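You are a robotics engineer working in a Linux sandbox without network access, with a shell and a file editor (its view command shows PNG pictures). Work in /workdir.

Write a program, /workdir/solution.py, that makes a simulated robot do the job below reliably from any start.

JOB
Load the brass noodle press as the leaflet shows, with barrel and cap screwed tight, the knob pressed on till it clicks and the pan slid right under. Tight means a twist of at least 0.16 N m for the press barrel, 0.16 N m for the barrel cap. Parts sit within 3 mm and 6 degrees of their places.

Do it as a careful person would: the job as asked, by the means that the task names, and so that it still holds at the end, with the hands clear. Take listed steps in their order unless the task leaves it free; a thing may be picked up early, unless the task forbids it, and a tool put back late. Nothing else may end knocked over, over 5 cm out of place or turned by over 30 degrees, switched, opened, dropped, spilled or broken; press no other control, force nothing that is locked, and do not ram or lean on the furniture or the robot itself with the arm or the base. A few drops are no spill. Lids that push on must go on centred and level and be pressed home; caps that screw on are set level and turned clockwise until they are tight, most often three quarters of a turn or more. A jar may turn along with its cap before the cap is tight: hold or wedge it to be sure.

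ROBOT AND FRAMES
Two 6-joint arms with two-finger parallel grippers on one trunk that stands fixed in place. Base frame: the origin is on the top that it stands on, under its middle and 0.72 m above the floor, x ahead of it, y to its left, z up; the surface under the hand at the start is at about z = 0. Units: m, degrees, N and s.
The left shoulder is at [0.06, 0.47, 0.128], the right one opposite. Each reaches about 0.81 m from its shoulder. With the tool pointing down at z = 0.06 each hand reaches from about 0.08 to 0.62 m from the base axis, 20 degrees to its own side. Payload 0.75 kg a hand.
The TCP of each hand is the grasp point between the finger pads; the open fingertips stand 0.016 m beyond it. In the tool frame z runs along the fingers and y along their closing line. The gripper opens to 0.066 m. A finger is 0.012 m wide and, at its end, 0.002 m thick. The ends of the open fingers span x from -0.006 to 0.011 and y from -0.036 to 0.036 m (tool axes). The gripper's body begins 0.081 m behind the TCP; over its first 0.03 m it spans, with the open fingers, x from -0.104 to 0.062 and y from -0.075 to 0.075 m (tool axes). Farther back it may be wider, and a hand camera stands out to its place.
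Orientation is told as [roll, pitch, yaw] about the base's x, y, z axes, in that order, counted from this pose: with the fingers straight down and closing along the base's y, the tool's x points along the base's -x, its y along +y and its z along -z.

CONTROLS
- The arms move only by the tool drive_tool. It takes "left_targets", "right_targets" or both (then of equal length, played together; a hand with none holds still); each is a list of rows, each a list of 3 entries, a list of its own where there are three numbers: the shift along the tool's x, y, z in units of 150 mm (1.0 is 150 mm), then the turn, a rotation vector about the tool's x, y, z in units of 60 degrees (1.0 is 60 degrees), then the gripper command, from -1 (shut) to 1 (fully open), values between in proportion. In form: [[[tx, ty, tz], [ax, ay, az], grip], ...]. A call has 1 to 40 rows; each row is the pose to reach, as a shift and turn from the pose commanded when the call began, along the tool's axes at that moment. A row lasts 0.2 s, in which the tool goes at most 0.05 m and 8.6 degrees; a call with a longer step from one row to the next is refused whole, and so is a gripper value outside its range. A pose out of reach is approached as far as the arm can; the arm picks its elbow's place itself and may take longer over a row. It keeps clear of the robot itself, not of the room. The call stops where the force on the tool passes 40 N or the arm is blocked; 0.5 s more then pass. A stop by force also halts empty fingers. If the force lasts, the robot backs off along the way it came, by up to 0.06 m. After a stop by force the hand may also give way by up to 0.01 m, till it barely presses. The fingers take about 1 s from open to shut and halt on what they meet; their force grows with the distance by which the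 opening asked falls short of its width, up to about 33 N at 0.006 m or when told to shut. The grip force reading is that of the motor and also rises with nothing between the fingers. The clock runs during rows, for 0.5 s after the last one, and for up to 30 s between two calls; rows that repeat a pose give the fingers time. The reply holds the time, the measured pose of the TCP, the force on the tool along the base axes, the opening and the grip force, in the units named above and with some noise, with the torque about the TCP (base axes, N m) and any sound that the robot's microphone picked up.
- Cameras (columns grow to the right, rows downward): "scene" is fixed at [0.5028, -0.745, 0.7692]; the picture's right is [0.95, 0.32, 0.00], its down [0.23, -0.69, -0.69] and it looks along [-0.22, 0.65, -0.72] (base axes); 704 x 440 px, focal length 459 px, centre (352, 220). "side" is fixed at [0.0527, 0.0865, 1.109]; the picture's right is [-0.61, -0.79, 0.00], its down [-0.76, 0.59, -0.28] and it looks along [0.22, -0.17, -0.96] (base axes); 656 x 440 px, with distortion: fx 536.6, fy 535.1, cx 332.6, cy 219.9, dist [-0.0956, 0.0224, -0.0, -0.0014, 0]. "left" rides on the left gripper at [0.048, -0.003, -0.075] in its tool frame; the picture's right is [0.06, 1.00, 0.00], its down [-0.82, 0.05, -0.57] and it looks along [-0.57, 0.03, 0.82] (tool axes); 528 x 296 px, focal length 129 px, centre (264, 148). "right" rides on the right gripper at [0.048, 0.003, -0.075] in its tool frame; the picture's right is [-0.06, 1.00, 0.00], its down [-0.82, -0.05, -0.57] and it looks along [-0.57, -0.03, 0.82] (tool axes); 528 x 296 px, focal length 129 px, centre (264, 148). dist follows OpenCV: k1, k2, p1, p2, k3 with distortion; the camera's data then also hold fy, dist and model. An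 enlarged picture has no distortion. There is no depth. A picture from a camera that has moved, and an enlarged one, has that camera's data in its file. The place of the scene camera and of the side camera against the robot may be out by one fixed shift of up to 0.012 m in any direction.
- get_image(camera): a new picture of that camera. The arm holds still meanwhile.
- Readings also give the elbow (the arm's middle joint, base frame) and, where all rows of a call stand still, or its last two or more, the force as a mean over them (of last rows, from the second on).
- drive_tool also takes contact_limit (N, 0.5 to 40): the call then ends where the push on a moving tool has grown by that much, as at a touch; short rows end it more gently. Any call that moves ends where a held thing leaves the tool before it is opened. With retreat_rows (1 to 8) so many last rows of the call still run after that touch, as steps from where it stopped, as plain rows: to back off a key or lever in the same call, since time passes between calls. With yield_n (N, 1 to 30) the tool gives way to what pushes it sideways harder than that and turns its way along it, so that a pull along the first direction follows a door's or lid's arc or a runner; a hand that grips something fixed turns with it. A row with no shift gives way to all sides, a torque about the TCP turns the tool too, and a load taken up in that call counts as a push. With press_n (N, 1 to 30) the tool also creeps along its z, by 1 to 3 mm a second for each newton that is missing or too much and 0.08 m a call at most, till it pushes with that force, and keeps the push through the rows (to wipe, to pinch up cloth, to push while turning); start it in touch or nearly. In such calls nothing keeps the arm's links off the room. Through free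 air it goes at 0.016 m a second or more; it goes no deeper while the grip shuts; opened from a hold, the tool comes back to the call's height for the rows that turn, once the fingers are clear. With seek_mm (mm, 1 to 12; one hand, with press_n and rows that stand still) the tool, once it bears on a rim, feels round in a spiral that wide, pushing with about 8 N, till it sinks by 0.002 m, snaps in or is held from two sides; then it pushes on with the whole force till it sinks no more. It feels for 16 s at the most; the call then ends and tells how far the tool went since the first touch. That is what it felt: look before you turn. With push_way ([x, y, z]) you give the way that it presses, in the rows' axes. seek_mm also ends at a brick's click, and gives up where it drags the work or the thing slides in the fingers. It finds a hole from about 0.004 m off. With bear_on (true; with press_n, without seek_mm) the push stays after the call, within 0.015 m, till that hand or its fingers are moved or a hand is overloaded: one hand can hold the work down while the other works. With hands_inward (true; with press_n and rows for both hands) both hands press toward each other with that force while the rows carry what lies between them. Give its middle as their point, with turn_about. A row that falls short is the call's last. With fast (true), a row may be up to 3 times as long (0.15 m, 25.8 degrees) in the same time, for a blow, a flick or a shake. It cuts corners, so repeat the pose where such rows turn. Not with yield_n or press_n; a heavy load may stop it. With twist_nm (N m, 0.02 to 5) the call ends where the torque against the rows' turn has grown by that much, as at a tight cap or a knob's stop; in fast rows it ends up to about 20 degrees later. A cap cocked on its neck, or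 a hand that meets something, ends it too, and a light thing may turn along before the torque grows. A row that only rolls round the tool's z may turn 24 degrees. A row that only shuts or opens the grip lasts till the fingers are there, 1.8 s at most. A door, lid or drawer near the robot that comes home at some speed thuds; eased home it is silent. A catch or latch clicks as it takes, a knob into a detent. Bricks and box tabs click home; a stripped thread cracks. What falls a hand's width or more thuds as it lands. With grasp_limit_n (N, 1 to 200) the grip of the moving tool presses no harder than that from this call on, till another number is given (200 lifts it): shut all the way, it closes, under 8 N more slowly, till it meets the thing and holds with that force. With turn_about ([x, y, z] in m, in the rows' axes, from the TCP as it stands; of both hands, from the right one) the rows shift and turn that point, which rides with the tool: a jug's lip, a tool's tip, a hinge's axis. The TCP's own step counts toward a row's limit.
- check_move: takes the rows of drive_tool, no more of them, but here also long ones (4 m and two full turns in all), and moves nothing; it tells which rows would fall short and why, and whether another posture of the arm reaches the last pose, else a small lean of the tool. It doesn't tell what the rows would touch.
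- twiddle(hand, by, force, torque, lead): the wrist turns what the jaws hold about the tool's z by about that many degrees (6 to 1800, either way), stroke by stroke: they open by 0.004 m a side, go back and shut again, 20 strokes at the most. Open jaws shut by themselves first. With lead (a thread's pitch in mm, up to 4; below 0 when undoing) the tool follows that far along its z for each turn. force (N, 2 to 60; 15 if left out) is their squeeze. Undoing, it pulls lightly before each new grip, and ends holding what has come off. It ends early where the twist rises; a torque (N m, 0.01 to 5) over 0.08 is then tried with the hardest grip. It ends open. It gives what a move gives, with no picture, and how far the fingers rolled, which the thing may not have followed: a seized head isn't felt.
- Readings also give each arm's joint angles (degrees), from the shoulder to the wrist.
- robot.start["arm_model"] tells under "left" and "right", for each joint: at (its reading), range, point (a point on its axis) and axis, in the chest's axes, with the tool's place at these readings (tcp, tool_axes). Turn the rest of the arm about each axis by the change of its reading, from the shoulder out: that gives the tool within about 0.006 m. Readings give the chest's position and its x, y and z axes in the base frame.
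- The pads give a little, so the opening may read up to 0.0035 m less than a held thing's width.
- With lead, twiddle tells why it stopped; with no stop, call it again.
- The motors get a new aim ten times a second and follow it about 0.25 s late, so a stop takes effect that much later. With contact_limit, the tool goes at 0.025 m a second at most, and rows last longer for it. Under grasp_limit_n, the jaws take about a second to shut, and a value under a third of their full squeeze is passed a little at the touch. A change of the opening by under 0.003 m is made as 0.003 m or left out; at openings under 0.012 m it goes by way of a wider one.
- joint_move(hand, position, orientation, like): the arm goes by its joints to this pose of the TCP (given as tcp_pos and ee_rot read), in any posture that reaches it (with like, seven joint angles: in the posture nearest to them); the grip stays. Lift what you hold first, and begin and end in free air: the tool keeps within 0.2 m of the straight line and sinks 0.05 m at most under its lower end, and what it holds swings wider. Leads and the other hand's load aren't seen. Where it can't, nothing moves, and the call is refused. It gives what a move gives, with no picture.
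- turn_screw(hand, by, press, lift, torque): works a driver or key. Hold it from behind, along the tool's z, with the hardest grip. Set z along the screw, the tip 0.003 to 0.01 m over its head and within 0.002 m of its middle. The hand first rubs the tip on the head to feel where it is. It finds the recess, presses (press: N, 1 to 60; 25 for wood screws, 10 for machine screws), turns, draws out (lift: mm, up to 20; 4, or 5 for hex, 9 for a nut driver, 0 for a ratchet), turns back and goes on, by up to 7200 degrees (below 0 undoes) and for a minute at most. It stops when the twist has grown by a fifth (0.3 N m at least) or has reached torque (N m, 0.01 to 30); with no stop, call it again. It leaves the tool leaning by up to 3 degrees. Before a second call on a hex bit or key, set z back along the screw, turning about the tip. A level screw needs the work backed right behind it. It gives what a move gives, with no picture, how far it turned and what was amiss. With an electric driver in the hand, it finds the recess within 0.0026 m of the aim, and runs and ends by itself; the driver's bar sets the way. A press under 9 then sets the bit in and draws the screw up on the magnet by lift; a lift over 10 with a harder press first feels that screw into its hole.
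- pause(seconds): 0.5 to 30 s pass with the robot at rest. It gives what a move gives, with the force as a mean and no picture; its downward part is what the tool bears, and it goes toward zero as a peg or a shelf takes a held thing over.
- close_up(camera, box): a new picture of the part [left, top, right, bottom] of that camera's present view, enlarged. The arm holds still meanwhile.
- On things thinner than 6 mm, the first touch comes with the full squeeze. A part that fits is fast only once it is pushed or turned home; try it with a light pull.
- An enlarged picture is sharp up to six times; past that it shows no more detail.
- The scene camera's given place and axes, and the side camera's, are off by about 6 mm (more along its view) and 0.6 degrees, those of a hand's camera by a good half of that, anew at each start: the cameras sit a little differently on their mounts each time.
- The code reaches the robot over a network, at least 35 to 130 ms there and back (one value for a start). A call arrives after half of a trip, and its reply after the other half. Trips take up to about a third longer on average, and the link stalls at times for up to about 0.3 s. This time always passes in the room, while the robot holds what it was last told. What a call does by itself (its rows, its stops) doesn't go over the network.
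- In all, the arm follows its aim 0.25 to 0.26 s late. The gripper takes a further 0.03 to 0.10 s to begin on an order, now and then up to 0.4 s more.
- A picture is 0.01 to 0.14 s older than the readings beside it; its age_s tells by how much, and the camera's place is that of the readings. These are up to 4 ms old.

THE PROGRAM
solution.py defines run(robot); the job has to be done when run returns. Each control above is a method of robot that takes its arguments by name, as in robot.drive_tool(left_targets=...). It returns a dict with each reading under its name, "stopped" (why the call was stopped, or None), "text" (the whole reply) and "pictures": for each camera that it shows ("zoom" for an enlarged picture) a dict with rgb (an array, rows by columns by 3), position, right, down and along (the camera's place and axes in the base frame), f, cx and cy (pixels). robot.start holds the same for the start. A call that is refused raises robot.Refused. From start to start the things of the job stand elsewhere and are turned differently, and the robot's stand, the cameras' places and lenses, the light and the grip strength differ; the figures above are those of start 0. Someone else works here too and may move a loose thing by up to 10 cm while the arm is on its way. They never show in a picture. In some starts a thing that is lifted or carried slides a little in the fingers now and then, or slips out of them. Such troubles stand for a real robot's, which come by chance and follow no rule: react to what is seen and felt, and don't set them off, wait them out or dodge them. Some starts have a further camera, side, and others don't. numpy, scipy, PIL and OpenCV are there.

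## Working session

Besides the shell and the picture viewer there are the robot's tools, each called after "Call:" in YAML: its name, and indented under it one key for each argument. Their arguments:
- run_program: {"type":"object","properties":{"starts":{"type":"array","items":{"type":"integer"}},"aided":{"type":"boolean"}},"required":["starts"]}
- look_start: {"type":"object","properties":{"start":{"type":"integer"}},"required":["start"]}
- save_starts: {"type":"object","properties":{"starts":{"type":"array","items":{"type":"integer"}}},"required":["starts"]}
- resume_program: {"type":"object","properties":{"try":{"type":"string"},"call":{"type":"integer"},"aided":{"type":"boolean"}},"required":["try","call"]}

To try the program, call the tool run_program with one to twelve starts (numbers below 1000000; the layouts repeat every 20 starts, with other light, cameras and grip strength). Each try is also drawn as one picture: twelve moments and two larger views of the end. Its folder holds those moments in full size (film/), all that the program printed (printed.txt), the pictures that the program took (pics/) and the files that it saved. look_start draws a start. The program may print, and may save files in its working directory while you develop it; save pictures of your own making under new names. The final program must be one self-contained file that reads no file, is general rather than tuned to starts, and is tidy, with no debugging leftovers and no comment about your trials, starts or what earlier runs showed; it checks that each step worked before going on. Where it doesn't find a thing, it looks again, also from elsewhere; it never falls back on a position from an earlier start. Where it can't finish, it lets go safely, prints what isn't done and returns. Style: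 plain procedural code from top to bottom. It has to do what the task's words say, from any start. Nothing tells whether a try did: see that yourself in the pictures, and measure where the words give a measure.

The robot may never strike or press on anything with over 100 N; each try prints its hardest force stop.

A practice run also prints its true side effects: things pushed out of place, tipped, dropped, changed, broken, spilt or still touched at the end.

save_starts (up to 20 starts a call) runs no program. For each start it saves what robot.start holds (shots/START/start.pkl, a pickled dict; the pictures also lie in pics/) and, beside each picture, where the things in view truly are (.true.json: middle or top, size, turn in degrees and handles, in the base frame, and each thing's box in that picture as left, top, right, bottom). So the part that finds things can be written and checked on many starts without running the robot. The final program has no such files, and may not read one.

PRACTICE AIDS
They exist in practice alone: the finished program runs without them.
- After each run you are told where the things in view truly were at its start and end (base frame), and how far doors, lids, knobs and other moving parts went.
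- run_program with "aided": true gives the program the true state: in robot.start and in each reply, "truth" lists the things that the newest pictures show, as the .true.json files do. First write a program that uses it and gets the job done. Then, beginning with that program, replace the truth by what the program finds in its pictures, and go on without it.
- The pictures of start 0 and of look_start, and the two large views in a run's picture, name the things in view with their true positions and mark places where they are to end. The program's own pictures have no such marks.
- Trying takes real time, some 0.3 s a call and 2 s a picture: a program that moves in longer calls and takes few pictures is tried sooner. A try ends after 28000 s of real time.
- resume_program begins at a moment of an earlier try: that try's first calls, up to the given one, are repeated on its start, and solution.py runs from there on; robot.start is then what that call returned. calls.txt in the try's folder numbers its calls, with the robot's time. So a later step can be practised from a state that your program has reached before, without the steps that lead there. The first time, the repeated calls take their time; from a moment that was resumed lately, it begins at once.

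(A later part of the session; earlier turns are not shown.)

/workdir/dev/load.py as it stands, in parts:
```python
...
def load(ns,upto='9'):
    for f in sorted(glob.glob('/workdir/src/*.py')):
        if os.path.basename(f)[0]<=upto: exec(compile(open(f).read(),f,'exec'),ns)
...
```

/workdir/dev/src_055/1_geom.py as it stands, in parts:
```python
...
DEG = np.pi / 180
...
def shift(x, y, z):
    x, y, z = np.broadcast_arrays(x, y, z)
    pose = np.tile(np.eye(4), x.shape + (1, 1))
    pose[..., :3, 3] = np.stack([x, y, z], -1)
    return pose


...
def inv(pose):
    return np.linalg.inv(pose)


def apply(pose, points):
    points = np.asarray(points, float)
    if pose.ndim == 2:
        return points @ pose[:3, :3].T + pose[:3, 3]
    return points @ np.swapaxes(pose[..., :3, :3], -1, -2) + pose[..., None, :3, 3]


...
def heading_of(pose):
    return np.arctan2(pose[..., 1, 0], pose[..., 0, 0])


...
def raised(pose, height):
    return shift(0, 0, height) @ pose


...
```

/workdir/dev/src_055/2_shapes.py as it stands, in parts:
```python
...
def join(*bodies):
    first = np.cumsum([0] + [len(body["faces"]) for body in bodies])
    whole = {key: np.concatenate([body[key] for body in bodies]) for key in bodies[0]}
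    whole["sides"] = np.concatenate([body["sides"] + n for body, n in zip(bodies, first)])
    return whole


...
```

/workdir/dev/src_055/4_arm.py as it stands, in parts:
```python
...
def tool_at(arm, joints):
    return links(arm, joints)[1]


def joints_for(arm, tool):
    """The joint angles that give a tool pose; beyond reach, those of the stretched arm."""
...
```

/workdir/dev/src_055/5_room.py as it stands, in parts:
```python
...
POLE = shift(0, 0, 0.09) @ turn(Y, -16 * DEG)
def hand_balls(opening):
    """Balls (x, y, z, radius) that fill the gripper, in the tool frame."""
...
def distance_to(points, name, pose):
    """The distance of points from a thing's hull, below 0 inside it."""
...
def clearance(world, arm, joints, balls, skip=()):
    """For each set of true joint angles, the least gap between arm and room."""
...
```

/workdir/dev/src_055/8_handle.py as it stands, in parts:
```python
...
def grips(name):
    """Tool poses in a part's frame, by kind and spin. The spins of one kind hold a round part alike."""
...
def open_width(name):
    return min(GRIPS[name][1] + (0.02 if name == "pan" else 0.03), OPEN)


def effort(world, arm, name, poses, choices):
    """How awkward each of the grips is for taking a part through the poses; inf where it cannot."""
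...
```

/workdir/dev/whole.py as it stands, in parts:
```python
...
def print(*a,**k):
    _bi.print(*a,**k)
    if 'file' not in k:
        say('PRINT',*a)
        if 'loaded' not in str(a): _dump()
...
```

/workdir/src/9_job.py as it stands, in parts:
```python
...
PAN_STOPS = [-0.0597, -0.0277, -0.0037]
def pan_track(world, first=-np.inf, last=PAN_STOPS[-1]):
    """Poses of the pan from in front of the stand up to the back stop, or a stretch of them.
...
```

```bash
cd /workdir && cat src/6_look.py; for d in runs/0[45]*_start{1,21,41,61,81,1001}; do [ -f $d/log.txt ] && { echo == $d; sed -n '/===== pan/,$p' $d/log.txt | grep "PLAN\|GRASP\|PRINT\|DONE\|INSPECT" | sed -E 's/ +/ /g' | cut -c1-150;  sed -n '/===== pan/,$p' $d/log.txt | grep -c "robot's body"; }; done
```

```text
# ---------------------------------------------------------------- looking

RING = np.array([0, 0, 0.097])


def corners(name, pose, margin=0.0):
    """The corners of a box round a thing."""
    points = SHAPES[name]["faces"].reshape(-1, 3)
    spans = zip(points.min(0) - margin, points.max(0) + margin)
    return apply(pose, np.stack(np.meshgrid(*spans), -1).reshape(-1, 3))


def bodies(world, skip=()):
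    """Shapes and poses of all things, the held ones too."""
    held = {arm["held"][0]: true_tool(arm) @ arm["held"][1] for arm in world["arms"].values() if arm["held"]}
    return [(SHAPES[name], pose) for name, pose in {**world["things"], **held}.items() if name not in skip]


def post(radius, low, high):
    return lathe([(0, low), (radius, low), (radius, high), (0, high)], ROBOT, 10)


def robot_covers(world, looking=None):
    """Rough bodies of the robot, but for the arm whose camera is looking."""
    covers = [(post(52, 0, 45), np.eye(4)), (post(36, 45, 98), np.eye(4)), (post(22, 0, 580), POLE),
              (block((-150, -90), (-70, 70), (660, 750), ROBOT), np.eye(4))]
    for arm in world["arms"].values():
        joints = true_joints(arm)
        forearm, tool = links(arm, joints)
        upper_arm = shift(*arm["shoulder"]) @ turn(Z, joints[0]) @ turn(Y, joints[1])
        covers += [(post(*size), shift(*arm["shoulder"][:2], 0)) for size in [(112, 0, 22), (72, 0, 160)]]
        if arm is not looking:
            covers += [(post(42, 0, 320), upper_arm), (post(52, -70, 110), forearm), (post(32, 110, 320), forearm),
                       (post(58, -210, -65), tool), (block((-115, 0), (-30, 30), (-155, -90), ROBOT), tool),
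                       (fingers(arm["opening"]), tool)]
    return covers


def enlarge(robot, camera, pose, points):
    """A new picture of the part of the camera's view that holds the points, or of all of it."""
    lens = view_of(robot.start["pictures"][camera], pose, np.float32(1))
    low, high = np.zeros(2), lens["size"]
    if points is not None:
        spots = np.clip(project(lens, points), low, high)
        size = lens["size"] * np.clip(np.max((np.ptp(spots, axis=0) + 8) / lens["size"]), 1 / 6, 1)
        low = np.clip((spots.min(0) + spots.max(0) - size) / 2, 0, lens["size"] - size)
        high = low + size
    return robot.close_up(camera=camera, box=[float(value) for value in (*low, *high)])["pictures"]["zoom"]


def look(world, arm, points=None):
    """A view from the hand's camera, enlarged round the points."""
    camera = arm["camera"] @ arm["mount"]
    picture = enlarge(arm["robot"], arm["hand"], true_tool(arm) @ camera, points)
    read = joints_for(arm, told_pose(picture) @ inv(arm["camera"]))
    tool = tool_at(arm, read + arm["offsets"])
    covers = robot_covers(world, arm) + [(fingers(arm["opening"]), tool)]
    return dict(view_of(picture, tool @ camera, arm["cast"], covers), read=read, tool=tool)


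def look_fixed(world, camera, points=None):
    """A view from a fixed camera, enlarged round the points."""
    pose, cast_of_camera = world["cameras"][camera]
    return view_of(enlarge(world["robot"], camera, pose, points), pose, cast_of_camera, robot_covers(world))


def viewpoint(world, arm, target, distance, heading=0.0, tilt=20 * DEG):
    """A free tool pose from which the camera has the target clear of the fingers.

    Distance, heading (counted from the arm's own direction) and tilt are kept as nearly as can be.
    """
    bearing = np.arctan2(*(target - arm["shoulder"])[[Y, X]])
    headings, tilts = np.mgrid[-120:121:15, 0:71:7].reshape(2, -1) * DEG
    for away in distance + np.array([0, 0.05, 0.1]):
        sight = arm["camera"][:3, 3] + away * np.array([-np.sin(10 * DEG), 0, np.cos(10 * DEG)])
        poses = shift(*target) @ hand_pose(0, 0, 0, bearing + headings, tilts) @ shift(*-sight)
        joints = joints_for(arm, poses)
        good = (slack(arm, joints) > 3 * DEG) & (clearance(world, arm, joints, arm_balls(arm)) > 0.03)
        if good.any():
            return poses[good][np.argmin(np.hypot(headings - heading, 2 * (tilts - tilt))[good])]
    raise Setback(f"the {arm['hand']} arm has no place to look from")


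def calibrate(world):
    """Finds the stand's place, the joints' offsets and the cameras' mounts that best explain all sightings."""
    arms, stand = list(world["arms"].values()), world["things"]["stand"]
    scales = np.r_[[1.2 * DEG] * 3, [3 * DEG] * 3, [3 * MM] * 3, [0.35 * DEG] * 3]

    def placed(values):
        return shift(*values[:2], 0) @ stand @ turn(Z, values[2])

    def misses(values):
        rows = [values[:3] / [0.03, 0.03, 0.2]]
        for arm, own in zip(arms, values[3:].reshape(-1, 12)):
            camera = arm["camera"] @ from_vector(own[6:])
            rows.append(own / scales)
            if arm["tips"] is not None:
                rows.append((apply(inv(camera), PAD) - arm["tips"]) / (0.5 * MM))
            if arm["sightings"]:
                read, seen, weight = map(np.array, zip(*arm["sightings"]))
                errors = inv(placed(values) @ shift(*RING)) @ tool_at(arm, read + own[:6]) @ camera @ seen
                errors = np.c_[errors[:, :3, 3], Rotation.from_matrix(errors[:, :3, :3]).as_rotvec()]
                errors = np.einsum("nij,nj->ni", weight, errors)
                rows.append((errors / (1 + norm(errors)[:, None] ** 2 / 25) ** 0.25).ravel())
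        return np.concatenate(rows)

    begin = np.concatenate([np.zeros(3)] + [np.r_[arm["offsets"], to_vector(arm["mount"])] for arm in arms])
    values = least_squares(misses, begin, x_scale=0.01, max_nfev=12).x
    for arm, own in zip(arms, values[3:].reshape(-1, 12)):
        arm["offsets"], arm["mount"] = own[:6], from_vector(own[6:])
    change = placed(values) @ inv(stand)
    world["things"] = {name: change @ pose for name, pose in world["things"].items()}
    world["cameras"] = {name: (change @ pose, gains) for name, (pose, gains) in world["cameras"].items()}


def fit_stand(world, view, rough=False):
    """Fits the stand to a view, whose camera may be centimetres off if rough."""
    stand, others = world["things"]["stand"], bodies(world, ["stand"])
    if rough:
        stand = slide(view, SHAPES["stand"], stand, 0.08, open_part(view, others))[0]
    spread = np.array([0.01, 0.01, 0.01, 0.03, 0.03, 0.03]) * (3 if rough else 0.5)
    return fit([view], SHAPES["stand"], stand, spread, 0.02 if rough else 0.004, others, stand @ shift(*RING))


def sight_stand(world, arm, rough=False):
    """Looks at the stand and learns from it where the hand is. Tells whether it saw the stand."""
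    view = look(world, arm, corners("stand", world["things"]["stand"], 0.04 if rough else 0.003))
    found = fit_stand(world, view, rough)
    if found["score"] < 0.5 or found["count"] < 60:
        return False
    doubt = np.linalg.inv(found["known"]) + np.diag([0.25 * MM] * 3 + [0.1 * DEG] * 3) ** 2
    weight = np.linalg.cholesky(np.linalg.inv(doubt)).T
    arm["sightings"].append((view["read"], inv(view["pose"]) @ found["pose"] @ shift(*RING), weight))
    calibrate(world)
    return True


def sight_fingers(world, arm):
    """Measures where the camera has the open fingers' pads."""
    tips = fingers(arm["opening"], FINGER[-2:], BLACK)
    view = look(world, arm, apply(true_tool(arm), [(0.012, y, -0.005) for y in (-0.046, 0.046)]))
    view["covers"] = [(fingers(arm["opening"], FINGER[:-1], BLACK), view["tool"])]
    found = fit([view], tips, view["tool"], [0.004] * 3 + [0.003] * 3, 0.004, pivot=view["tool"] @ shift(*PAD))
    if found["score"] > 0.35:
        arm["tips"] = apply(inv(view["pose"]) @ found["pose"], PAD)


def find_stand(view):
    """The best fit of the stand to a view's patches of wood."""
    usable, best = open_part(view, []), dict(score=0.0)
    for place, width in patches(view, WOOD, usable, 0.06):
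        for heading in (0, 20 * DEG, -20 * DEG) if width > 0.05 else ():
            pose, match = slide(view, SHAPES["stand"], shift(*place[:2], 0) @ turn(Z, heading), 0.1, usable)
            found = fit([view], SHAPES["stand"], pose, [0.03, 0.03, 0.02, 0.03, 0.03, 0.2], 0.02)
            if match > 0.3 and found["score"] > best["score"]:
                best = found
    return best


def register_camera(world, camera):
    """Corrects a fixed camera's pose by where it sees the stand."""
    stand, (pose, cast_of_camera) = world["things"]["stand"], world["cameras"][camera]
    view = look_fixed(world, camera, corners("stand", stand, 0.035))
    rough = slide(view, SHAPES["stand"], stand, 0.06, open_part(view, []))[0]
    found = fit([view], SHAPES["stand"], rough, [0.025] * 3 + [0.01] * 3, 0.015)
    if found["score"] > 0.45:
        world["cameras"][camera] = stand @ inv(found["pose"]) @ pose, cast_of_camera


def get_bearings(world):
    """Finds the stand, and by it the true places of both hands and of all cameras."""
    arms = list(world["arms"].values())
    for arm in arms:
        reset_command(arm)
        park(world, arm)
    found = max((find_stand(look_fixed(world, camera)) for camera in world["cameras"]), key=lambda f: f["score"])
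    for arm, x in [(arm, x) for x in (0.3, 0.18, 0.42) for arm in arms]:
        if found["score"] < 0.55:
            travel(world, arm, viewpoint(world, arm, np.array([x, 0, 0.05]), 0.4))
            found = find_stand(look(world, arm))
            park(world, arm)
    if found["score"] < 0.55:
        raise Setback("the stand is nowhere to be seen")
    world["things"]["stand"] = shift(*found["pose"][:2, 3], 0) @ turn(Z, heading_of(found["pose"]))
    for arm in arms:
        sight_fingers(world, arm)
        for distance, heading, tilt in [(0.36, 0, 25), (0.3, 60, 14), (0.25, 0, 0), (0.27, -50, 28), (0.22, 0, 42),
                                        (0.32, 30, 35), (0.32, -30, 7), (0.3, 0, 21)]:
            if len(arm["sightings"]) < 5:
                target = apply(world["things"]["stand"], [0, 0, 0.06])
                travel(world, arm, viewpoint(world, arm, target, distance, heading * DEG, tilt * DEG))
                sight_stand(world, arm, rough=len(arm["sightings"]) < 3)
        if len(arm["sightings"]) < 3:
            raise Setback(f"the {arm['hand']} camera does not make out the stand")
        park(world, arm)
    for camera in world["cameras"]:
        register_camera(world, camera)


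def new_world(robot):
    cameras = {name: (told_pose(picture), colour_cast(picture))
               for name, picture in robot.start["pictures"].items() if name not in SIDE}
    return dict(robot=robot, arms={hand: new_arm(robot, hand) for hand in SIDE}, cameras=cameras, things={},
                fitted=set(), overviews=0, shunned=[], last_grip=[])
== runs/042_start41
[673 640s] PLAN pan right 13 7.499999999999999 None 0.1s
[694 658s] GRASP pan right opening 13.7 est [ 149.85 -322.2 20.61] truth ([0.331, -0.373, 0.02], 0, -179.0) tilt 13
[707 674s] PLAN pan right 13 7.499999999999999 None 0.2s
[733 694s] GRASP pan right opening 13.4 est [ 40.04 -200.72 21.43] truth ([0.223, -0.252, 0.02], 0, -79.0) tilt 17
[793 743s] GRASP pan right opening 13.4 est [-80.76 -3.68 34.64] truth ([0.095, -0.054, 0.034], 0, -84.0) tilt 1
[826 768s] GRASP pan right opening 13.4 est [-46.58 -1.1 34.49] truth ([0.129, -0.052, 0.034], 0, -88.0) tilt 8
[845 780s] INSPECT pan True [-3.68 0.41 13.98] 0.0 truth ([0.151, -0.05, 0.034], 0, -89.0)
[845 780s] DONE pan truth ([0.151, -0.05, 0.034], 0, -89.0)
[846 789s] PRINT The press is loaded.
0
== runs/043_start41
[673 640s] PLAN pan right 13 7.499999999999999 None 0.2s
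[697 661s] GRASP pan right opening 13.4 est [ 149.8 -323.12 21.09] truth ([0.33, -0.375, 0.02], 0, 179.0) tilt 14
[745 700s] PRINT Setback: the right arm was stopped: stopped in row 8 (right hand): the force on the tool passed its limit at 40 N (the readings are f
[755 717s] INSPECT pan True [-61.13 -8.59 22.12] 5.7 truth ([0.091, -0.064, 0.034], 0, -76.0)
[776 737s] GRASP pan right opening 13.6 est [-84.01 -14.74 35.84] truth ([0.091, -0.065, 0.034], 0, -75.0) tilt 6
[809 761s] GRASP pan right opening 13.4 est [-51.71 -0.43 35.97] truth ([0.124, -0.052, 0.034], 0, -89.0) tilt 9
[826 771s] INSPECT pan True [-2.94 -0.68 15.3 ] 0.7 truth ([0.151, -0.051, 0.034], 0, -90.0)
[826 771s] DONE pan truth ([0.151, -0.051, 0.034], 0, -90.0)
[827 779s] PRINT The press is loaded.
0
== runs/044_start41
[673 640s] PLAN pan right 14 14.999999999999998 None 0.2s
[694 658s] GRASP pan right opening 13.4 est [ 149.7 -322.59 21.14] truth ([0.33, -0.373, 0.02], 0, 180.0) tilt 6
[767 716s] GRASP pan right opening 13.4 est [-46.64 -1.76 34.75] truth ([0.128, -0.052, 0.034], 0, -90.0) tilt 7
[789 729s] INSPECT pan True [-1.32 -1. 16.28] 0.2 truth ([0.152, -0.051, 0.034], 0, -90.0)
[789 729s] PRINT Setback: the pan does not seem to be right under the press.
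[794 743s] PRINT Setback: the right arm has no place to look from.
1
== runs/046_start61
0
== runs/047_start61
0
== runs/050_start61
[970 1006s] PLAN pan right 13 -45.0 None 0.2s
[990 1025s] GRASP pan right opening 13.3 est [ 148.44 -323.33 18.85] truth ([0.332, -0.373, 0.02], 0, 179.0) tilt 14
[1052 1076s] GRASP pan right opening 13.4 est [-82.34 -3.07 34.29] truth ([0.097, -0.054, 0.034], 0, -87.0) tilt 1
[1082 1100s] GRASP pan right opening 13.4 est [-54.18 1.17 35.27] truth ([0.127, -0.05, 0.034], 0, -90.0) tilt 8
[1125 1129s] INSPECT pan True [-3.93 -0.2 13.93] 0.0 truth ([0.152, -0.052, 0.034], 0, -90.0)
[1125 1129s] DONE pan truth ([0.152, -0.052, 0.034], 0, -90.0)
[1126 1139s] PRINT The press is loaded.
0
== runs/056_start81
[720 792s] PLAN pan right 14 -37.5 None 0.2s
[740 809s] GRASP pan right opening 13.4 est [ 147.46 -324.28 19.26] truth ([0.333, -0.373, 0.02], 0, 179.0) tilt 6
[815 874s] GRASP pan right opening 13.4 est [-79.13 -0.78 34.89] truth ([0.099, -0.052, 0.034], 0, -88.0) tilt 1
[848 901s] GRASP pan right opening 13.4 est [-51.35 3.19 34.2 ] truth ([0.128, -0.049, 0.034], 0, -89.0) tilt 8
[879 923s] INSPECT pan True [-3.95 -0.02 14.15] 0.0 truth ([0.152, -0.05, 0.034], 0, -91.0)
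[879 923s] DONE pan truth ([0.152, -0.05, 0.034], 0, -91.0)
[880 933s] PRINT The press is loaded.
5
```

```bash
cd /workdir && cat > dev/t25.py <<'EOF'
import pickle,glob,sys,numpy as np
np.set_printoptions(precision=1,suppress=True,linewidth=200)
exec(''.join(open(f).read() for f in sorted(glob.glob('/workdir/src/*.py'))))
w,c,s=pickle.load(open('/workdir/runs/061_start121/ck_knob.pkl','rb'))
S=w['things']['stand']; print(S[:2,3]*1000,heading_of(S)/DEG)
for a in w['arms'].values(): print(a['hand'],a['offsets']/DEG)
X0=float(sys.argv[1]) if len(sys.argv)>1 else -0.063
w['things']['pan']=S@shift(X0,-0.002,0.014)
track=pan_track(w,X0,PAN_STOPS[1]); print([(inv(S)@t)[:2,3]*1000 for t in track])
choices = np.array([shift(-along, 0, 0.004) @ grips("pan") for along in (0, 0.01, 0.02)])
way = [*track[::-1], raised(track[0], 0.05)]
balls=hand_balls(open_width('pan'))
for arm in w['arms'].values():
    E=effort(w,arm,'pan',way,choices)
    for i in np.argwhere(np.isfinite(E)):
        g=choices[tuple(i)]; tool=w['things']['pan']@g
        P=apply(tool,balls[:,:3]); 
        J=joints_for(arm,tool); R=tool_at(arm,J-arm['offsets']); PR=apply(R,balls[:,:3])
        print(arm['hand'],i,'tilt %.1f flip %d'%(-22.5+7.5*(i[1]//2) if 0 else -22.5+7.5*(i[1]%12),i[1]//12),'cost %.2f'%E[tuple(i)],'pole %.1f foot %.1f'%tuple(1000*(distance_to(P,n,p)-balls[:,3]).min() for n,p in [('pole',POLE),('pole foot',np.eye(4))]),'read: pole %.1f foot %.1f'%tuple(1000*(distance_to(PR,n,p)-balls[:,3]).min() for n,p in [('pole',POLE),('pole foot',np.eye(4))]),'way gap %.1f'%(1000*clearance(w,arm,joints_for(arm,np.array([p@g for p in way])),balls,['pan']).min()),tool[:3,3]*1000,R[:3,3]*1000)
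EOF
python3 dev/t25.py; grep -n "pole" dev/exp*.py | head
```

```text
[183.4 -51.3] -0.10527290704441064
left [ 1.8 -0.2 -0.3 -4.8  0.6  1.3]
right [-0.8 -0.4  0.5  0.8 -0.3  0.8]
[array([-67.7,  -4. ]), array([-59.7,  -2. ]), array([-51.7,  -1. ]), array([-43.7,   0. ]), array([-35.7,   0. ]), array([-27.7,   0. ])]
left [ 0 15  0] tilt 0.0 flip 1 cost 1.58 pole 8.2 foot 8.9 read: pole 6.4 foot 5.6 way gap 5.1 [ 52.7 -53.   53. ] [ 52.7 -54.1  50.5]
right [ 0 15  0] tilt 0.0 flip 1 cost 1.43 pole 8.2 foot 8.9 read: pole 8.8 foot 3.5 way gap 5.1 [ 52.7 -53.   53. ] [ 49.3 -51.8  52.1]
right [ 1 14  0] tilt -7.5 flip 1 cost 1.87 pole 7.9 foot 2.5 read: pole 9.4 foot -0.9 way gap 2.2 [ 43.9 -53.   53.3] [ 40.5 -52.2  52. ]
```

```bash
cd /workdir && cat >> dev/t25.py <<'EOF'
print('first grips')
full=pan_track(w); xs=[round((inv(S)@t)[0,3]*1000) for t in full]; print(xs)
G=grips('pan')
*tr,last=pan_track(w,last=PAN_STOPS[0]); tr=[raised(p,0.01) for p in [*tr,last]]+[raised(last,0.002)]
way0=[*tr[::-1],raised(tr[0],0.025)]
arm=w['arms']['right']; E=effort(w,arm,'pan',way0,G)
for k in range(len(G)):
    g=G[k,0]
    if np.isfinite(E[k,0]) or k in (12,13,14,15):
        print(k,'cost %.2f'%E[k,0],'open',1000*clearance(w,arm,joints_for(arm,np.array([p@g for p in full])),balls,['pan']))
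print('second grips')
for along in (-0.007,-0.005,-0.003,0,0.01):
  for k in (13,14,15,16,2,3,4):
    g=shift(-along,0,0.004)@G[k,0]; tool=w['things']['pan']@g; P=apply(tool,balls[:,:3])
    gaps=1000*clearance(w,arm,joints_for(arm,np.array([p@g for p in full[-9:]])),balls,['pan'])
    own=1000*(distance_to(P,'pan',w['things']['pan'])-balls[:,3]).min()
    if gaps[:3].max()>0: print(along,k,'foot %.1f'%(1000*(distance_to(P,'pole foot',np.eye(4))-balls[:,3]).min()),'own %.1f'%own,gaps)
EOF
python3 dev/t25.py | tail -n +7
```

```text
right [ 1 14  0] tilt -7.5 flip 1 cost 1.87 pole 7.9 foot 2.5 read: pole 9.4 foot -0.9 way gap 2.2 [ 43.9 -53.   53.3] [ 40.5 -52.2  52. ]
first grips
[-116, -108, -100, -92, -84, -76, -68, -60, -52, -44, -36, -28, -20, -12, -4]
12 cost inf open [ 15.8  16.7  17.6  17.9   9.4   0.8  -7.3 -15.4 -23.4 -31.5 -39.5 -47.5 -48.5 -48.5 -49.7]
13 cost 1.12 open [ 14.   15.4  16.7  13.1  13.    5.8   8.5  10.6   2.5  -5.5 -13.5 -21.5 -29.5 -37.5 -43. ]
14 cost 1.25 open [ 14.8  16.2  17.2  10.5   4.7   5.6   6.6  12.7  12.5   8.3   5.3  -2.7 -10.7 -18.7 -26.7]
15 cost inf open [ 13.9  15.3  16.8  11.   -1.3  -1.7   4.8  10.8  12.3   6.3   6.    7.1   0.4  -7.6 -15.6]
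second grips
-0.007 13 foot 15.5 own -2.0 [ 11.7   3.7  -4.3 -12.3 -20.3 -28.1 -35.7 -39.  -40.2]
-0.007 14 foot 15.1 own -1.1 [ 13.2  18.2  13.9   6.3  -1.7  -9.7 -17.7 -25.7 -33.7]
-0.007 15 foot 14.8 own 0.0 [ 11.1  17.5  12.8   6.    7.2   1.4  -6.6 -14.6 -22.6]
-0.007 16 foot 7.7 own 1.2 [  0.9  10.1  12.3   6.    6.2   5.9   5.3  -2.7 -10.7]
-0.005 13 foot 13.9 own -0.0 [ 13.5   5.7  -2.3 -10.3 -18.3 -26.2 -33.9 -39.  -39.1]
-0.005 14 foot 13.4 own 0.9 [ 11.4  17.4  13.4   8.3   0.3  -7.7 -15.7 -23.7 -31.7]
-0.005 15 foot 13.0 own 2.0 [  9.3  15.7  12.6   5.9   6.7   3.4  -4.6 -12.6 -20.6]
-0.005 16 foot 5.9 own 3.2 [-0.9  8.1 12.4  6.2  6.   6.   6.3 -0.7 -8.7]
-0.003 13 foot 12.2 own 2.0 [ 11.7   7.7  -0.3  -8.3 -16.3 -24.2 -32.  -38.7 -39. ]
-0.003 14 foot 11.7 own 2.9 [  9.6  15.8  13.1   9.8   2.3  -5.7 -13.7 -21.7 -29.7]
-0.003 15 foot 11.3 own 4.0 [  7.5  14.   12.4   5.9   6.4   5.4  -2.6 -10.6 -18.6]
-0.003 16 foot 4.0 own 5.2 [-2.7  6.2 12.5  6.3  5.9  6.1  6.1  1.3 -6.7]
0 13 foot 9.8 own 3.1 [  9.   10.6   2.6  -5.3 -13.3 -21.2 -29.1 -36.6 -39. ]
0 14 foot 9.3 own 5.4 [  7.   13.5  12.6   8.7   5.3  -2.7 -10.7 -18.7 -26.7]
0 15 foot 8.9 own 7.0 [  5.1  11.4  12.3   6.1   6.    7.4   0.4  -7.6 -15.6]
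0 16 foot 1.4 own 8.2 [-5.3  3.4 11.2  6.   6.   6.3  5.9  4.3 -3.7]
0.01 13 foot 2.1 own 11.0 [  2.9   6.7  11.2   4.6  -3.3 -11.3 -19.3 -27.2 -34.8]
0.01 14 foot 2.5 own 11.0 [  2.2   5.3  10.7   6.3   8.    7.3  -0.7  -8.7 -16.7]
0.01 15 foot 0.8 own 11.0 [-2.1  3.   9.5  5.9  6.4  5.9  6.9  2.4 -5.6]
0.01 16 foot -5.0 own 11.0 [-13.7  -6.1   2.3   6.5   5.9   6.1   6.1   5.9   6.3]
```

```bash
cd /workdir && ls && ls src && wc -l src/* && cat build.sh && cat dev/t25.py && cat dev/ed.py
```

```text
__pycache__
build.sh
dev
pics
runs
shots
solution.py
src
src_bak1
src_bak2
start0
1_geom.py
2_shapes.py
3_vision.py
4_arm.py
5_room.py
6_look.py
7_find.py
8_handle.py
9_job.py
   100 src/1_geom.py
   132 src/2_shapes.py
   296 src/3_vision.py
   252 src/4_arm.py
   162 src/5_room.py
   206 src/6_look.py
   227 src/7_find.py
   269 src/8_handle.py
   450 src/9_job.py
  2094 total
#!/bin/bash
# usage: build.sh            final program
#        build.sh dev/x.py   with development hooks
cd /workdir
if [ $# -eq 0 ]; then cat src/*.py > solution.py; else cat src/*.py dev/hooks.py "$@" > solution.py; fi
python3 -m py_compile solution.py && python3 -m pyflakes solution.py 2>/dev/null | head
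import pickle,glob,sys,numpy as np
np.set_printoptions(precision=1,suppress=True,linewidth=200)
exec(''.join(open(f).read() for f in sorted(glob.glob('/workdir/src/*.py'))))
w,c,s=pickle.load(open('/workdir/runs/061_start121/ck_knob.pkl','rb'))
S=w['things']['stand']; print(S[:2,3]*1000,heading_of(S)/DEG)
for a in w['arms'].values(): print(a['hand'],a['offsets']/DEG)
X0=float(sys.argv[1]) if len(sys.argv)>1 else -0.063
w['things']['pan']=S@shift(X0,-0.002,0.014)
track=pan_track(w,X0,PAN_STOPS[1]); print([(inv(S)@t)[:2,3]*1000 for t in track])
choices = np.array([shift(-along, 0, 0.004) @ grips("pan") for along in (0, 0.01, 0.02)])
way = [*track[::-1], raised(track[0], 0.05)]
balls=hand_balls(open_width('pan'))
for arm in w['arms'].values():
    E=effort(w,arm,'pan',way,choices)
    for i in np.argwhere(np.isfinite(E)):
        g=choices[tuple(i)]; tool=w['things']['pan']@g
        P=apply(tool,balls[:,:3]); 
        J=joints_for(arm,tool); R=tool_at(arm,J-arm['offsets']); PR=apply(R,balls[:,:3])
        print(arm['hand'],i,'tilt %.1f flip %d'%(-22.5+7.5*(i[1]//2) if 0 else -22.5+7.5*(i[1]%12),i[1]//12),'cost %.2f'%E[tuple(i)],'pole %.1f foot %.1f'%tuple(1000*(distance_to(P,n,p)-balls[:,3]).min() for n,p in [('pole',POLE),('pole foot',np.eye(4))]),'read: pole %.1f foot %.1f'%tuple(1000*(distance_to(PR,n,p)-balls[:,3]).min() for n,p in [('pole',POLE),('pole foot',np.eye(4))]),'way gap %.1f'%(1000*clearance(w,arm,joints_for(arm,np.array([p@g for p in way])),balls,['pan']).min()),tool[:3,3]*1000,R[:3,3]*1000)
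print('first grips')
full=pan_track(w); xs=[round((inv(S)@t)[0,3]*1000) for t in full]; print(xs)
G=grips('pan')
*tr,last=pan_track(w,last=PAN_STOPS[0]); tr=[raised(p,0.01) for p in [*tr,last]]+[raised(last,0.002)]
way0=[*tr[::-1],raised(tr[0],0.025)]
arm=w['arms']['right']; E=effort(w,arm,'pan',way0,G)
for k in range(len(G)):
    g=G[k,0]
    if np.isfinite(E[k,0]) or k in (12,13,14,15):
        print(k,'cost %.2f'%E[k,0],'open',1000*clearance(w,arm,joints_for(arm,np.array([p@g for p in full])),balls,['pan']))
print('second grips')
for along in (-0.007,-0.005,-0.003,0,0.01):
  for k in (13,14,15,16,2,3,4):
    g=shift(-along,0,0.004)@G[k,0]; tool=w['things']['pan']@g; P=apply(tool,balls[:,:3])
    gaps=1000*clearance(w,arm,joints_for(arm,np.array([p@g for p in full[-9:]])),balls,['pan'])
    own=1000*(distance_to(P,'pan',w['things']['pan'])-balls[:,3]).min()
    if gaps[:3].max()>0: print(along,k,'foot %.1f'%(1000*(distance_to(P,'pole foot',np.eye(4))-balls[:,3]).min()),'own %.1f'%own,gaps)
def sub(path,a,b,n=1):
    path='/workdir/src/'+path if not path.startswith('/') else path
    s=open(path).read(); assert s.count(a)>=1,(path,a)
    assert n==0 or s.count(a)==1,('not unique',path,a)
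    open(path,'w').write(s.replace(a,b))
def redef(path,name,text):
    import re
    path='/workdir/src/'+path
    s=open(path).read()
    m=re.search(r'^def %s\(.*?(?=^\S|\Z)'%name,s,re.S|re.M)
    m=re.compile(r'^def %s\(.*?\n(?=\n\n\S|\Z)'%name,re.S|re.M).search(s); assert m,name
    new=text.strip('\n')+'\n' if text.strip() else ''
    s=s[:m.start()]+new+(s[m.end():] if new else s[m.end():].lstrip('\n'))
    open(path,'w').write(s)
```

```bash
cd /workdir && cat src/8*.py
```

```text
# ---------------------------------------------------------------- planning grips

# For each part: height of the pads on its axis, its width there, and the grip's force.
GRIPS = {"die cup": (0.016, 0.038, 200), "dough": (0.034, 0.03, 3), "barrel": (0.055, 0.0458, 200),
         "piston": (0.072, 0.0098, 200), "cap": (0.012, 0.0556, 200), "knob": (0.022, 0.042, 200),
         "pan": (0.026, 0.014, 200)}
TILTS = np.arange(-142.5, 143, 7.5) * DEG


def grips(name):
    """Tool poses in a part's frame, by kind and spin. The spins of one kind hold a round part alike."""
    height = GRIPS[name][0]
    if name == "pan":
        tilts, flips = np.arange(-22.5, 61, 7.5) * DEG, turn(Z, np.array([0, np.pi]))[:, None]
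        return (hand_pose(-0.065, 0, height, 0, tilts) @ flips @ shift(*-PAD)).reshape(-1, 1, 4, 4)
    heights = np.where((abs(TILTS) > 91 * DEG) & (name in HOLES), 2 * middle_of(name)[Z] - height, height)
    return hand_pose(0, 0, heights[:, None], SPINS[None], TILTS[:, None]) @ shift(*-PAD)


def open_width(name):
    return min(GRIPS[name][1] + (0.02 if name == "pan" else 0.03), OPEN)


def effort(world, arm, name, poses, choices):
    """How awkward each of the grips is for taking a part through the poses; inf where it cannot."""
    tools = np.array([pose @ choices for pose in poses])
    joints = joints_for(arm, tools)
    room, tilt = slack(arm, joints).min(0), lean_of(tools[0] @ DOWN)
    good = (room > 1 * DEG) & (np.abs(np.diff(joints, axis=0)).max((0, -1)) < 60 * DEG) & (tilt < 80 * DEG)
    gaps = np.zeros(room.shape)
    if good.any():
        gaps[good] = clearance(world, arm, joints[:, good].reshape(-1, 6), hand_balls(open_width(name)),
                               [name]).reshape(len(tools), -1).min(0)
    cost = (ramp(room, 15 * DEG, 0) ** 2 + 2 * ramp(joints[..., 2].min(0), 70 * DEG, 17 * DEG) ** 2
            + 2 * ramp(gaps, 0.025, 0) ** 2 + tilt ** 2 + 3 * abs(tools[0, ..., Z, Y])
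            + 0.1 * abs(joints[0, ..., 3]) + 0.1 * abs(joints[0, ..., 5]))
    for tool in world["shunned"]:
        apart = inv(tool) @ tools[0]
        angle = np.arccos(np.clip((np.trace(apart, axis1=-2, axis2=-1) - 2) / 2, -1, 1))
        cost += 1.5 * ramp(norm(apart[..., :3, 3]), 0.05, 0.03) * ramp(angle, 55 * DEG, 20 * DEG)
    return np.where(good & (gaps > 0.002), cost, np.inf)


def best_grip(world, arm, name, poses, choices):
    costs = effort(world, arm, name, poses, choices)
    if not np.isfinite(costs.min()):
        raise Setback(f"the {arm['hand']} hand has no grip for the {name}")
    grip = choices[np.unravel_index(np.argmin(costs), costs.shape)]
    world["last_grip"] = [poses[0] @ grip]
    return grip


def lifting(pose):
    return [pose, raised(pose, 0.05)]


def efforts(world, name, poses):
    """The least effort for each arm and kind of grip."""
    return np.array([effort(world, arm, name, poses, grips(name)).min(1) for arm in world["arms"].values()])


def rest_places(world, name, lean):
    """Poses on the table with room for a part and a hand, the handiest first."""
    spots = np.stack(np.meshgrid(np.arange(0.08, 0.46, 0.02), np.arange(-0.4, 0.41, 0.02), [0.0]), -1).reshape(-1, 3)
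    others = obstacles(world, [name])
    gaps = np.min([distance_to(spots, *thing) for thing in others], 0)
    chosen = []
    for k in np.argsort(0.15 * abs(spots[:, Y]) + 0.1 * abs(spots[:, X] - 0.22) - np.minimum(gaps, 0.11)):
        if gaps[k] > 0.04 and all(norm(spots[k] - spot) > 0.08 for spot in chosen):
            chosen.append(spots[k])
    headings = range(0, 360, 45 if lean or name == "pan" else 360)
    places = [at_rest(name, spot, lean, heading * DEG) for spot in chosen[:7] for heading in headings]
    points = skin(name, 0.012)
    return [place for place in places if least_gap(apply(place, points), others) > 0.02]


def plan(world, name, way):
    """Chooses arm and kind of grip to take a part along a way.

    Where no single grip does that well, it also gives a place to put the part down in between.
    """
    pose = world["things"][name]
    first, last = efforts(world, name, lifting(pose)), efforts(world, name, way)
    costs, rest = first + last, None
    least, floor = costs.min(), first.min() + last.min()
    for lean in (0, *[lean for lean in LEANS[name] if abs(lean - 90) < 30 and lean_of(pose) > 45 * DEG]):
        for place in rest_places(world, name, lean) if least > floor + 3 else ():
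            between = efforts(world, name, lifting(place))
            total = (first + between).min() + (between + last).min() + 1
            if total < least:
                least, costs, rest = total, first + between, place
    if not np.isfinite(least):
        raise Setback(f"no hand can take the {name} from where it is")
    which, kind = np.unravel_index(np.argmin(costs), costs.shape)
    return list(world["arms"].values())[which], kind, rest


# ---------------------------------------------------------------- taking and leaving

def refit(world, arm, name, reach):
    """Looks at a part and corrects its pose, which may be off by reach. Returns the view."""
    body, guesses, others = SHAPES[name], [world["things"][name]], bodies(world, [name])
    view = look(world, arm, corners(name, guesses[0], 1.5 * reach))
    if reach > 0.005 and name != "pan":
        guesses.append(slide(view, body, guesses[0], reach, open_part(view, bodies(world, [name, "saucer"])))[0])
    spread = [reach, reach, 0.001, 0.008, 0.008, 0.15]
    found = max((fit([view], body, pose, spread, 0.5 * reach, others) for pose in guesses), key=lambda f: f["score"])
    if found["score"] < 0.65:
        wider = fit([view], body, found["pose"], [0.01, 0.01, *spread[2:]], 0.008, others)
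        found = wider if wider["score"] > found["score"] + 0.1 else found
    if found["score"] < 0.4:
        raise Setback(f"the {name} is not where it was")
    world["things"][name] = found["pose"]
    return view


def load_shape(arm):
    """The held part's body. The dough is as thin as the fingers have squeezed it."""
    name, pose = arm["held"]
    thin = min(arm["opening"] / GRIPS[name][1], 1) if name == "dough" else 1
    return moved(SHAPES[name], inv(pose) @ np.diag([1, thin, 1, 1]) @ pose)


def fit_load(world, arm, views, tool):
    """Measures how the held part sits in the fingers. Where the views do not show it, the last measure stands."""
    name, pose = arm["held"]
    body, others, best = load_shape(arm), bodies(world, [name]), dict(score=0.0)
    for size in (1, 3):
        if best["score"] < 0.6:
            spread = [0.002 * size, 0.001, 0.002 * size, 0.012, 0.04 * size, 0.02]
            found = fit(views, body, tool @ pose, spread, 0.003 * size, others, tool @ shift(*PAD))
            best = found if found["score"] > best["score"] + 0.05 else best
    if best["score"] > 0.35:
        arm["held"] = name, inv(tool) @ best["pose"]


def see_load(world, arm):
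    name, pose = arm["held"]
    view = look(world, arm, corners(name, true_tool(arm) @ pose, 0.008))
    fit_load(world, arm, [view], view["tool"])
    arm["held"] = name, inv(view["tool"]) @ right_way_round([view], name, view["tool"] @ arm["held"][1])


def reach_round(world, arm, name, grip):
    """Brings the open fingers down on both sides of a part, looking at it on the way."""
    things = world["things"]
    tool = things[name] @ grip
    above = corners(name, things[name])[:, Z].max() - apply(tool, PAD)[Z] + 0.02
    arm["asked"] = open_width(name)
    travel(world, arm, raised(tool, above + 0.015))
    for height, reach in [(above, 0.005), (0.008, 0.004)]:
        refit(world, arm, name, reach)
        creep(arm, raised(things[name] @ grip, height), PAD, step=0.004, give=0.012)
    refit(world, arm, name, 0.003)
    if creep(arm, things[name] @ grip, PAD) > (0.007 if name == "pan" else 0.003):
        raise Setback(f"the fingers do not get round the {name}")


def grasp(world, arm, name):
    """Shuts the fingers on a part and checks its width."""
    _, width, force = GRIPS[name]
    pose = inv(true_tool(arm)) @ world["things"][name]
    set_grip(arm, 0, force)
    if not width - (0.009 if name == "dough" else 0.005) < arm["opening"] < width + 0.003:
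        raise Setback(f"the fingers missed the {name}")
    gripped = [-0.065 * (name == "pan"), 0, GRIPS[name][0]]
    arm["held"], arm["gripped"] = (name, shift(0, -apply(pose, gripped)[Y], 0) @ pose), arm["opening"]
    del world["things"][name]


def lift(world, arm):
    """Lifts the held part straight up until it is clear of everything."""
    name, pose = arm["held"]
    points = apply(true_tool(arm) @ pose, skin(name, 0.012))
    for height in (0.04, 0.06, 0.08):
        if least_gap(points + [0, 0, height], obstacles(world)) > 0.007:
            break
    go_straight(arm, raised(true_tool(arm), height), 0.01)


def take(world, arm, name, kind):
    """Grips a part and lifts it. Tells whether it did so and the part lay the way round that it was thought to."""
    things, choices = world["things"], grips(name)[kind]
    axis, tool = things[name][:3, Z], things[name] @ best_grip(world, arm, name, lifting(things[name]), choices)
    bearing = np.arctan2(*(tool[:3, 3] - arm["shoulder"])[[Y, X]])
    heading = (heading_of(tool @ DOWN) - bearing + np.pi) % (2 * np.pi) - np.pi
    arm["asked"] = OPEN
    travel(world, arm, viewpoint(world, arm, apply(things[name], middle_of(name)), 0.22, heading, lean_of(tool @ DOWN)))
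    view = refit(world, arm, name, 0.02)
    things[name] = right_way_round([view], name, things[name])
    if things[name][:3, Z] @ axis < 0:
        return False
    reach_round(world, arm, name, best_grip(world, arm, name, lifting(things[name]), choices))
    grasp(world, arm, name)
    lift(world, arm)
    see_load(world, arm)
    return (true_tool(arm) @ arm["held"][1])[:3, Z] @ axis > 0


def release(world, arm):
    name, pose = arm["held"]
    world["things"][name], arm["held"] = true_tool(arm) @ pose, None
    set_grip(arm, open_width(name))


def let_go(world, arm):
    """Opens the fingers and lifts them off the part."""
    release(world, arm)
    go_straight(arm, raised(true_tool(arm), 0.035), 0.01)


def holds(arm):
    """The tool's poses in the held part's frame; a round part may be spun."""
    name, pose = arm["held"]
    return turn(Z, np.zeros(1) if name == "pan" else SPINS) @ inv(pose)


def carry(world, arm, way):
    """Brings the held part to the last pose of a way, spun so that the arm can go the rest of it."""
    travel(world, arm, way[-1] @ best_grip(world, arm, arm["held"][0], way, holds(arm)))


def tool_for(arm, pose, tool):
    """The tool pose that gives the held part a pose, a round part spun as it is at the given tool pose."""
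    name, held = arm["held"]
    return pose @ turn(Z, 0 if name == "pan" else heading_of(levelled(inv(pose) @ tool @ held))) @ inv(held)


def put_down(world, arm, place):
    name = arm["held"][0]
    carry(world, arm, lifting(place))
    see_load(world, arm)
    goal = tool_for(arm, place, true_tool(arm))
    go_straight(arm, raised(goal, 0.012), 0.01)
    creep(arm, raised(goal, -0.001 if name == "dough" else -0.005), PAD)
    let_go(world, arm)
    pose = world["things"][name]
    world["things"][name] = raised(pose, place[Z, 3] - pose[Z, 3])


def fetch(world, name, way):
    """Gets a part into a hand that can take it along the way, and brings it to the way's last pose."""
    for _ in range(6):
        for arm in world["arms"].values():
            if arm["held"] and np.isfinite(effort(world, arm, name, way, holds(arm)).min()):
                carry(world, arm, way)
                return arm
            if arm["held"]:
                put_aside(world, arm)
        park_both(world)
        if name == "dough":
            ends = [world["things"][name], end_for_end(name, world["things"][name])]
            world["things"][name] = min(ends, key=lambda end: (efforts(world, name, lifting(end))
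                                                               + efforts(world, name, way)).min() + lean_of(end))
        arm, kind, rest = plan(world, name, way)
        if take(world, arm, name, kind) and rest is not None:
            put_down(world, arm, rest)
    raise Setback(f"no grip brings the {name} to the press")


def put_aside(world, arm):
    """Puts the held part down on a free spot of the table."""
    name = arm["held"][0]
    for place in [place for lean in LEANS[name] for place in rest_places(world, name, lean)]:
        if np.isfinite(effort(world, arm, name, lifting(place), holds(arm)).min()):
            return put_down(world, arm, place)
    raise Setback(f"there is no place to put the {name} down")
```

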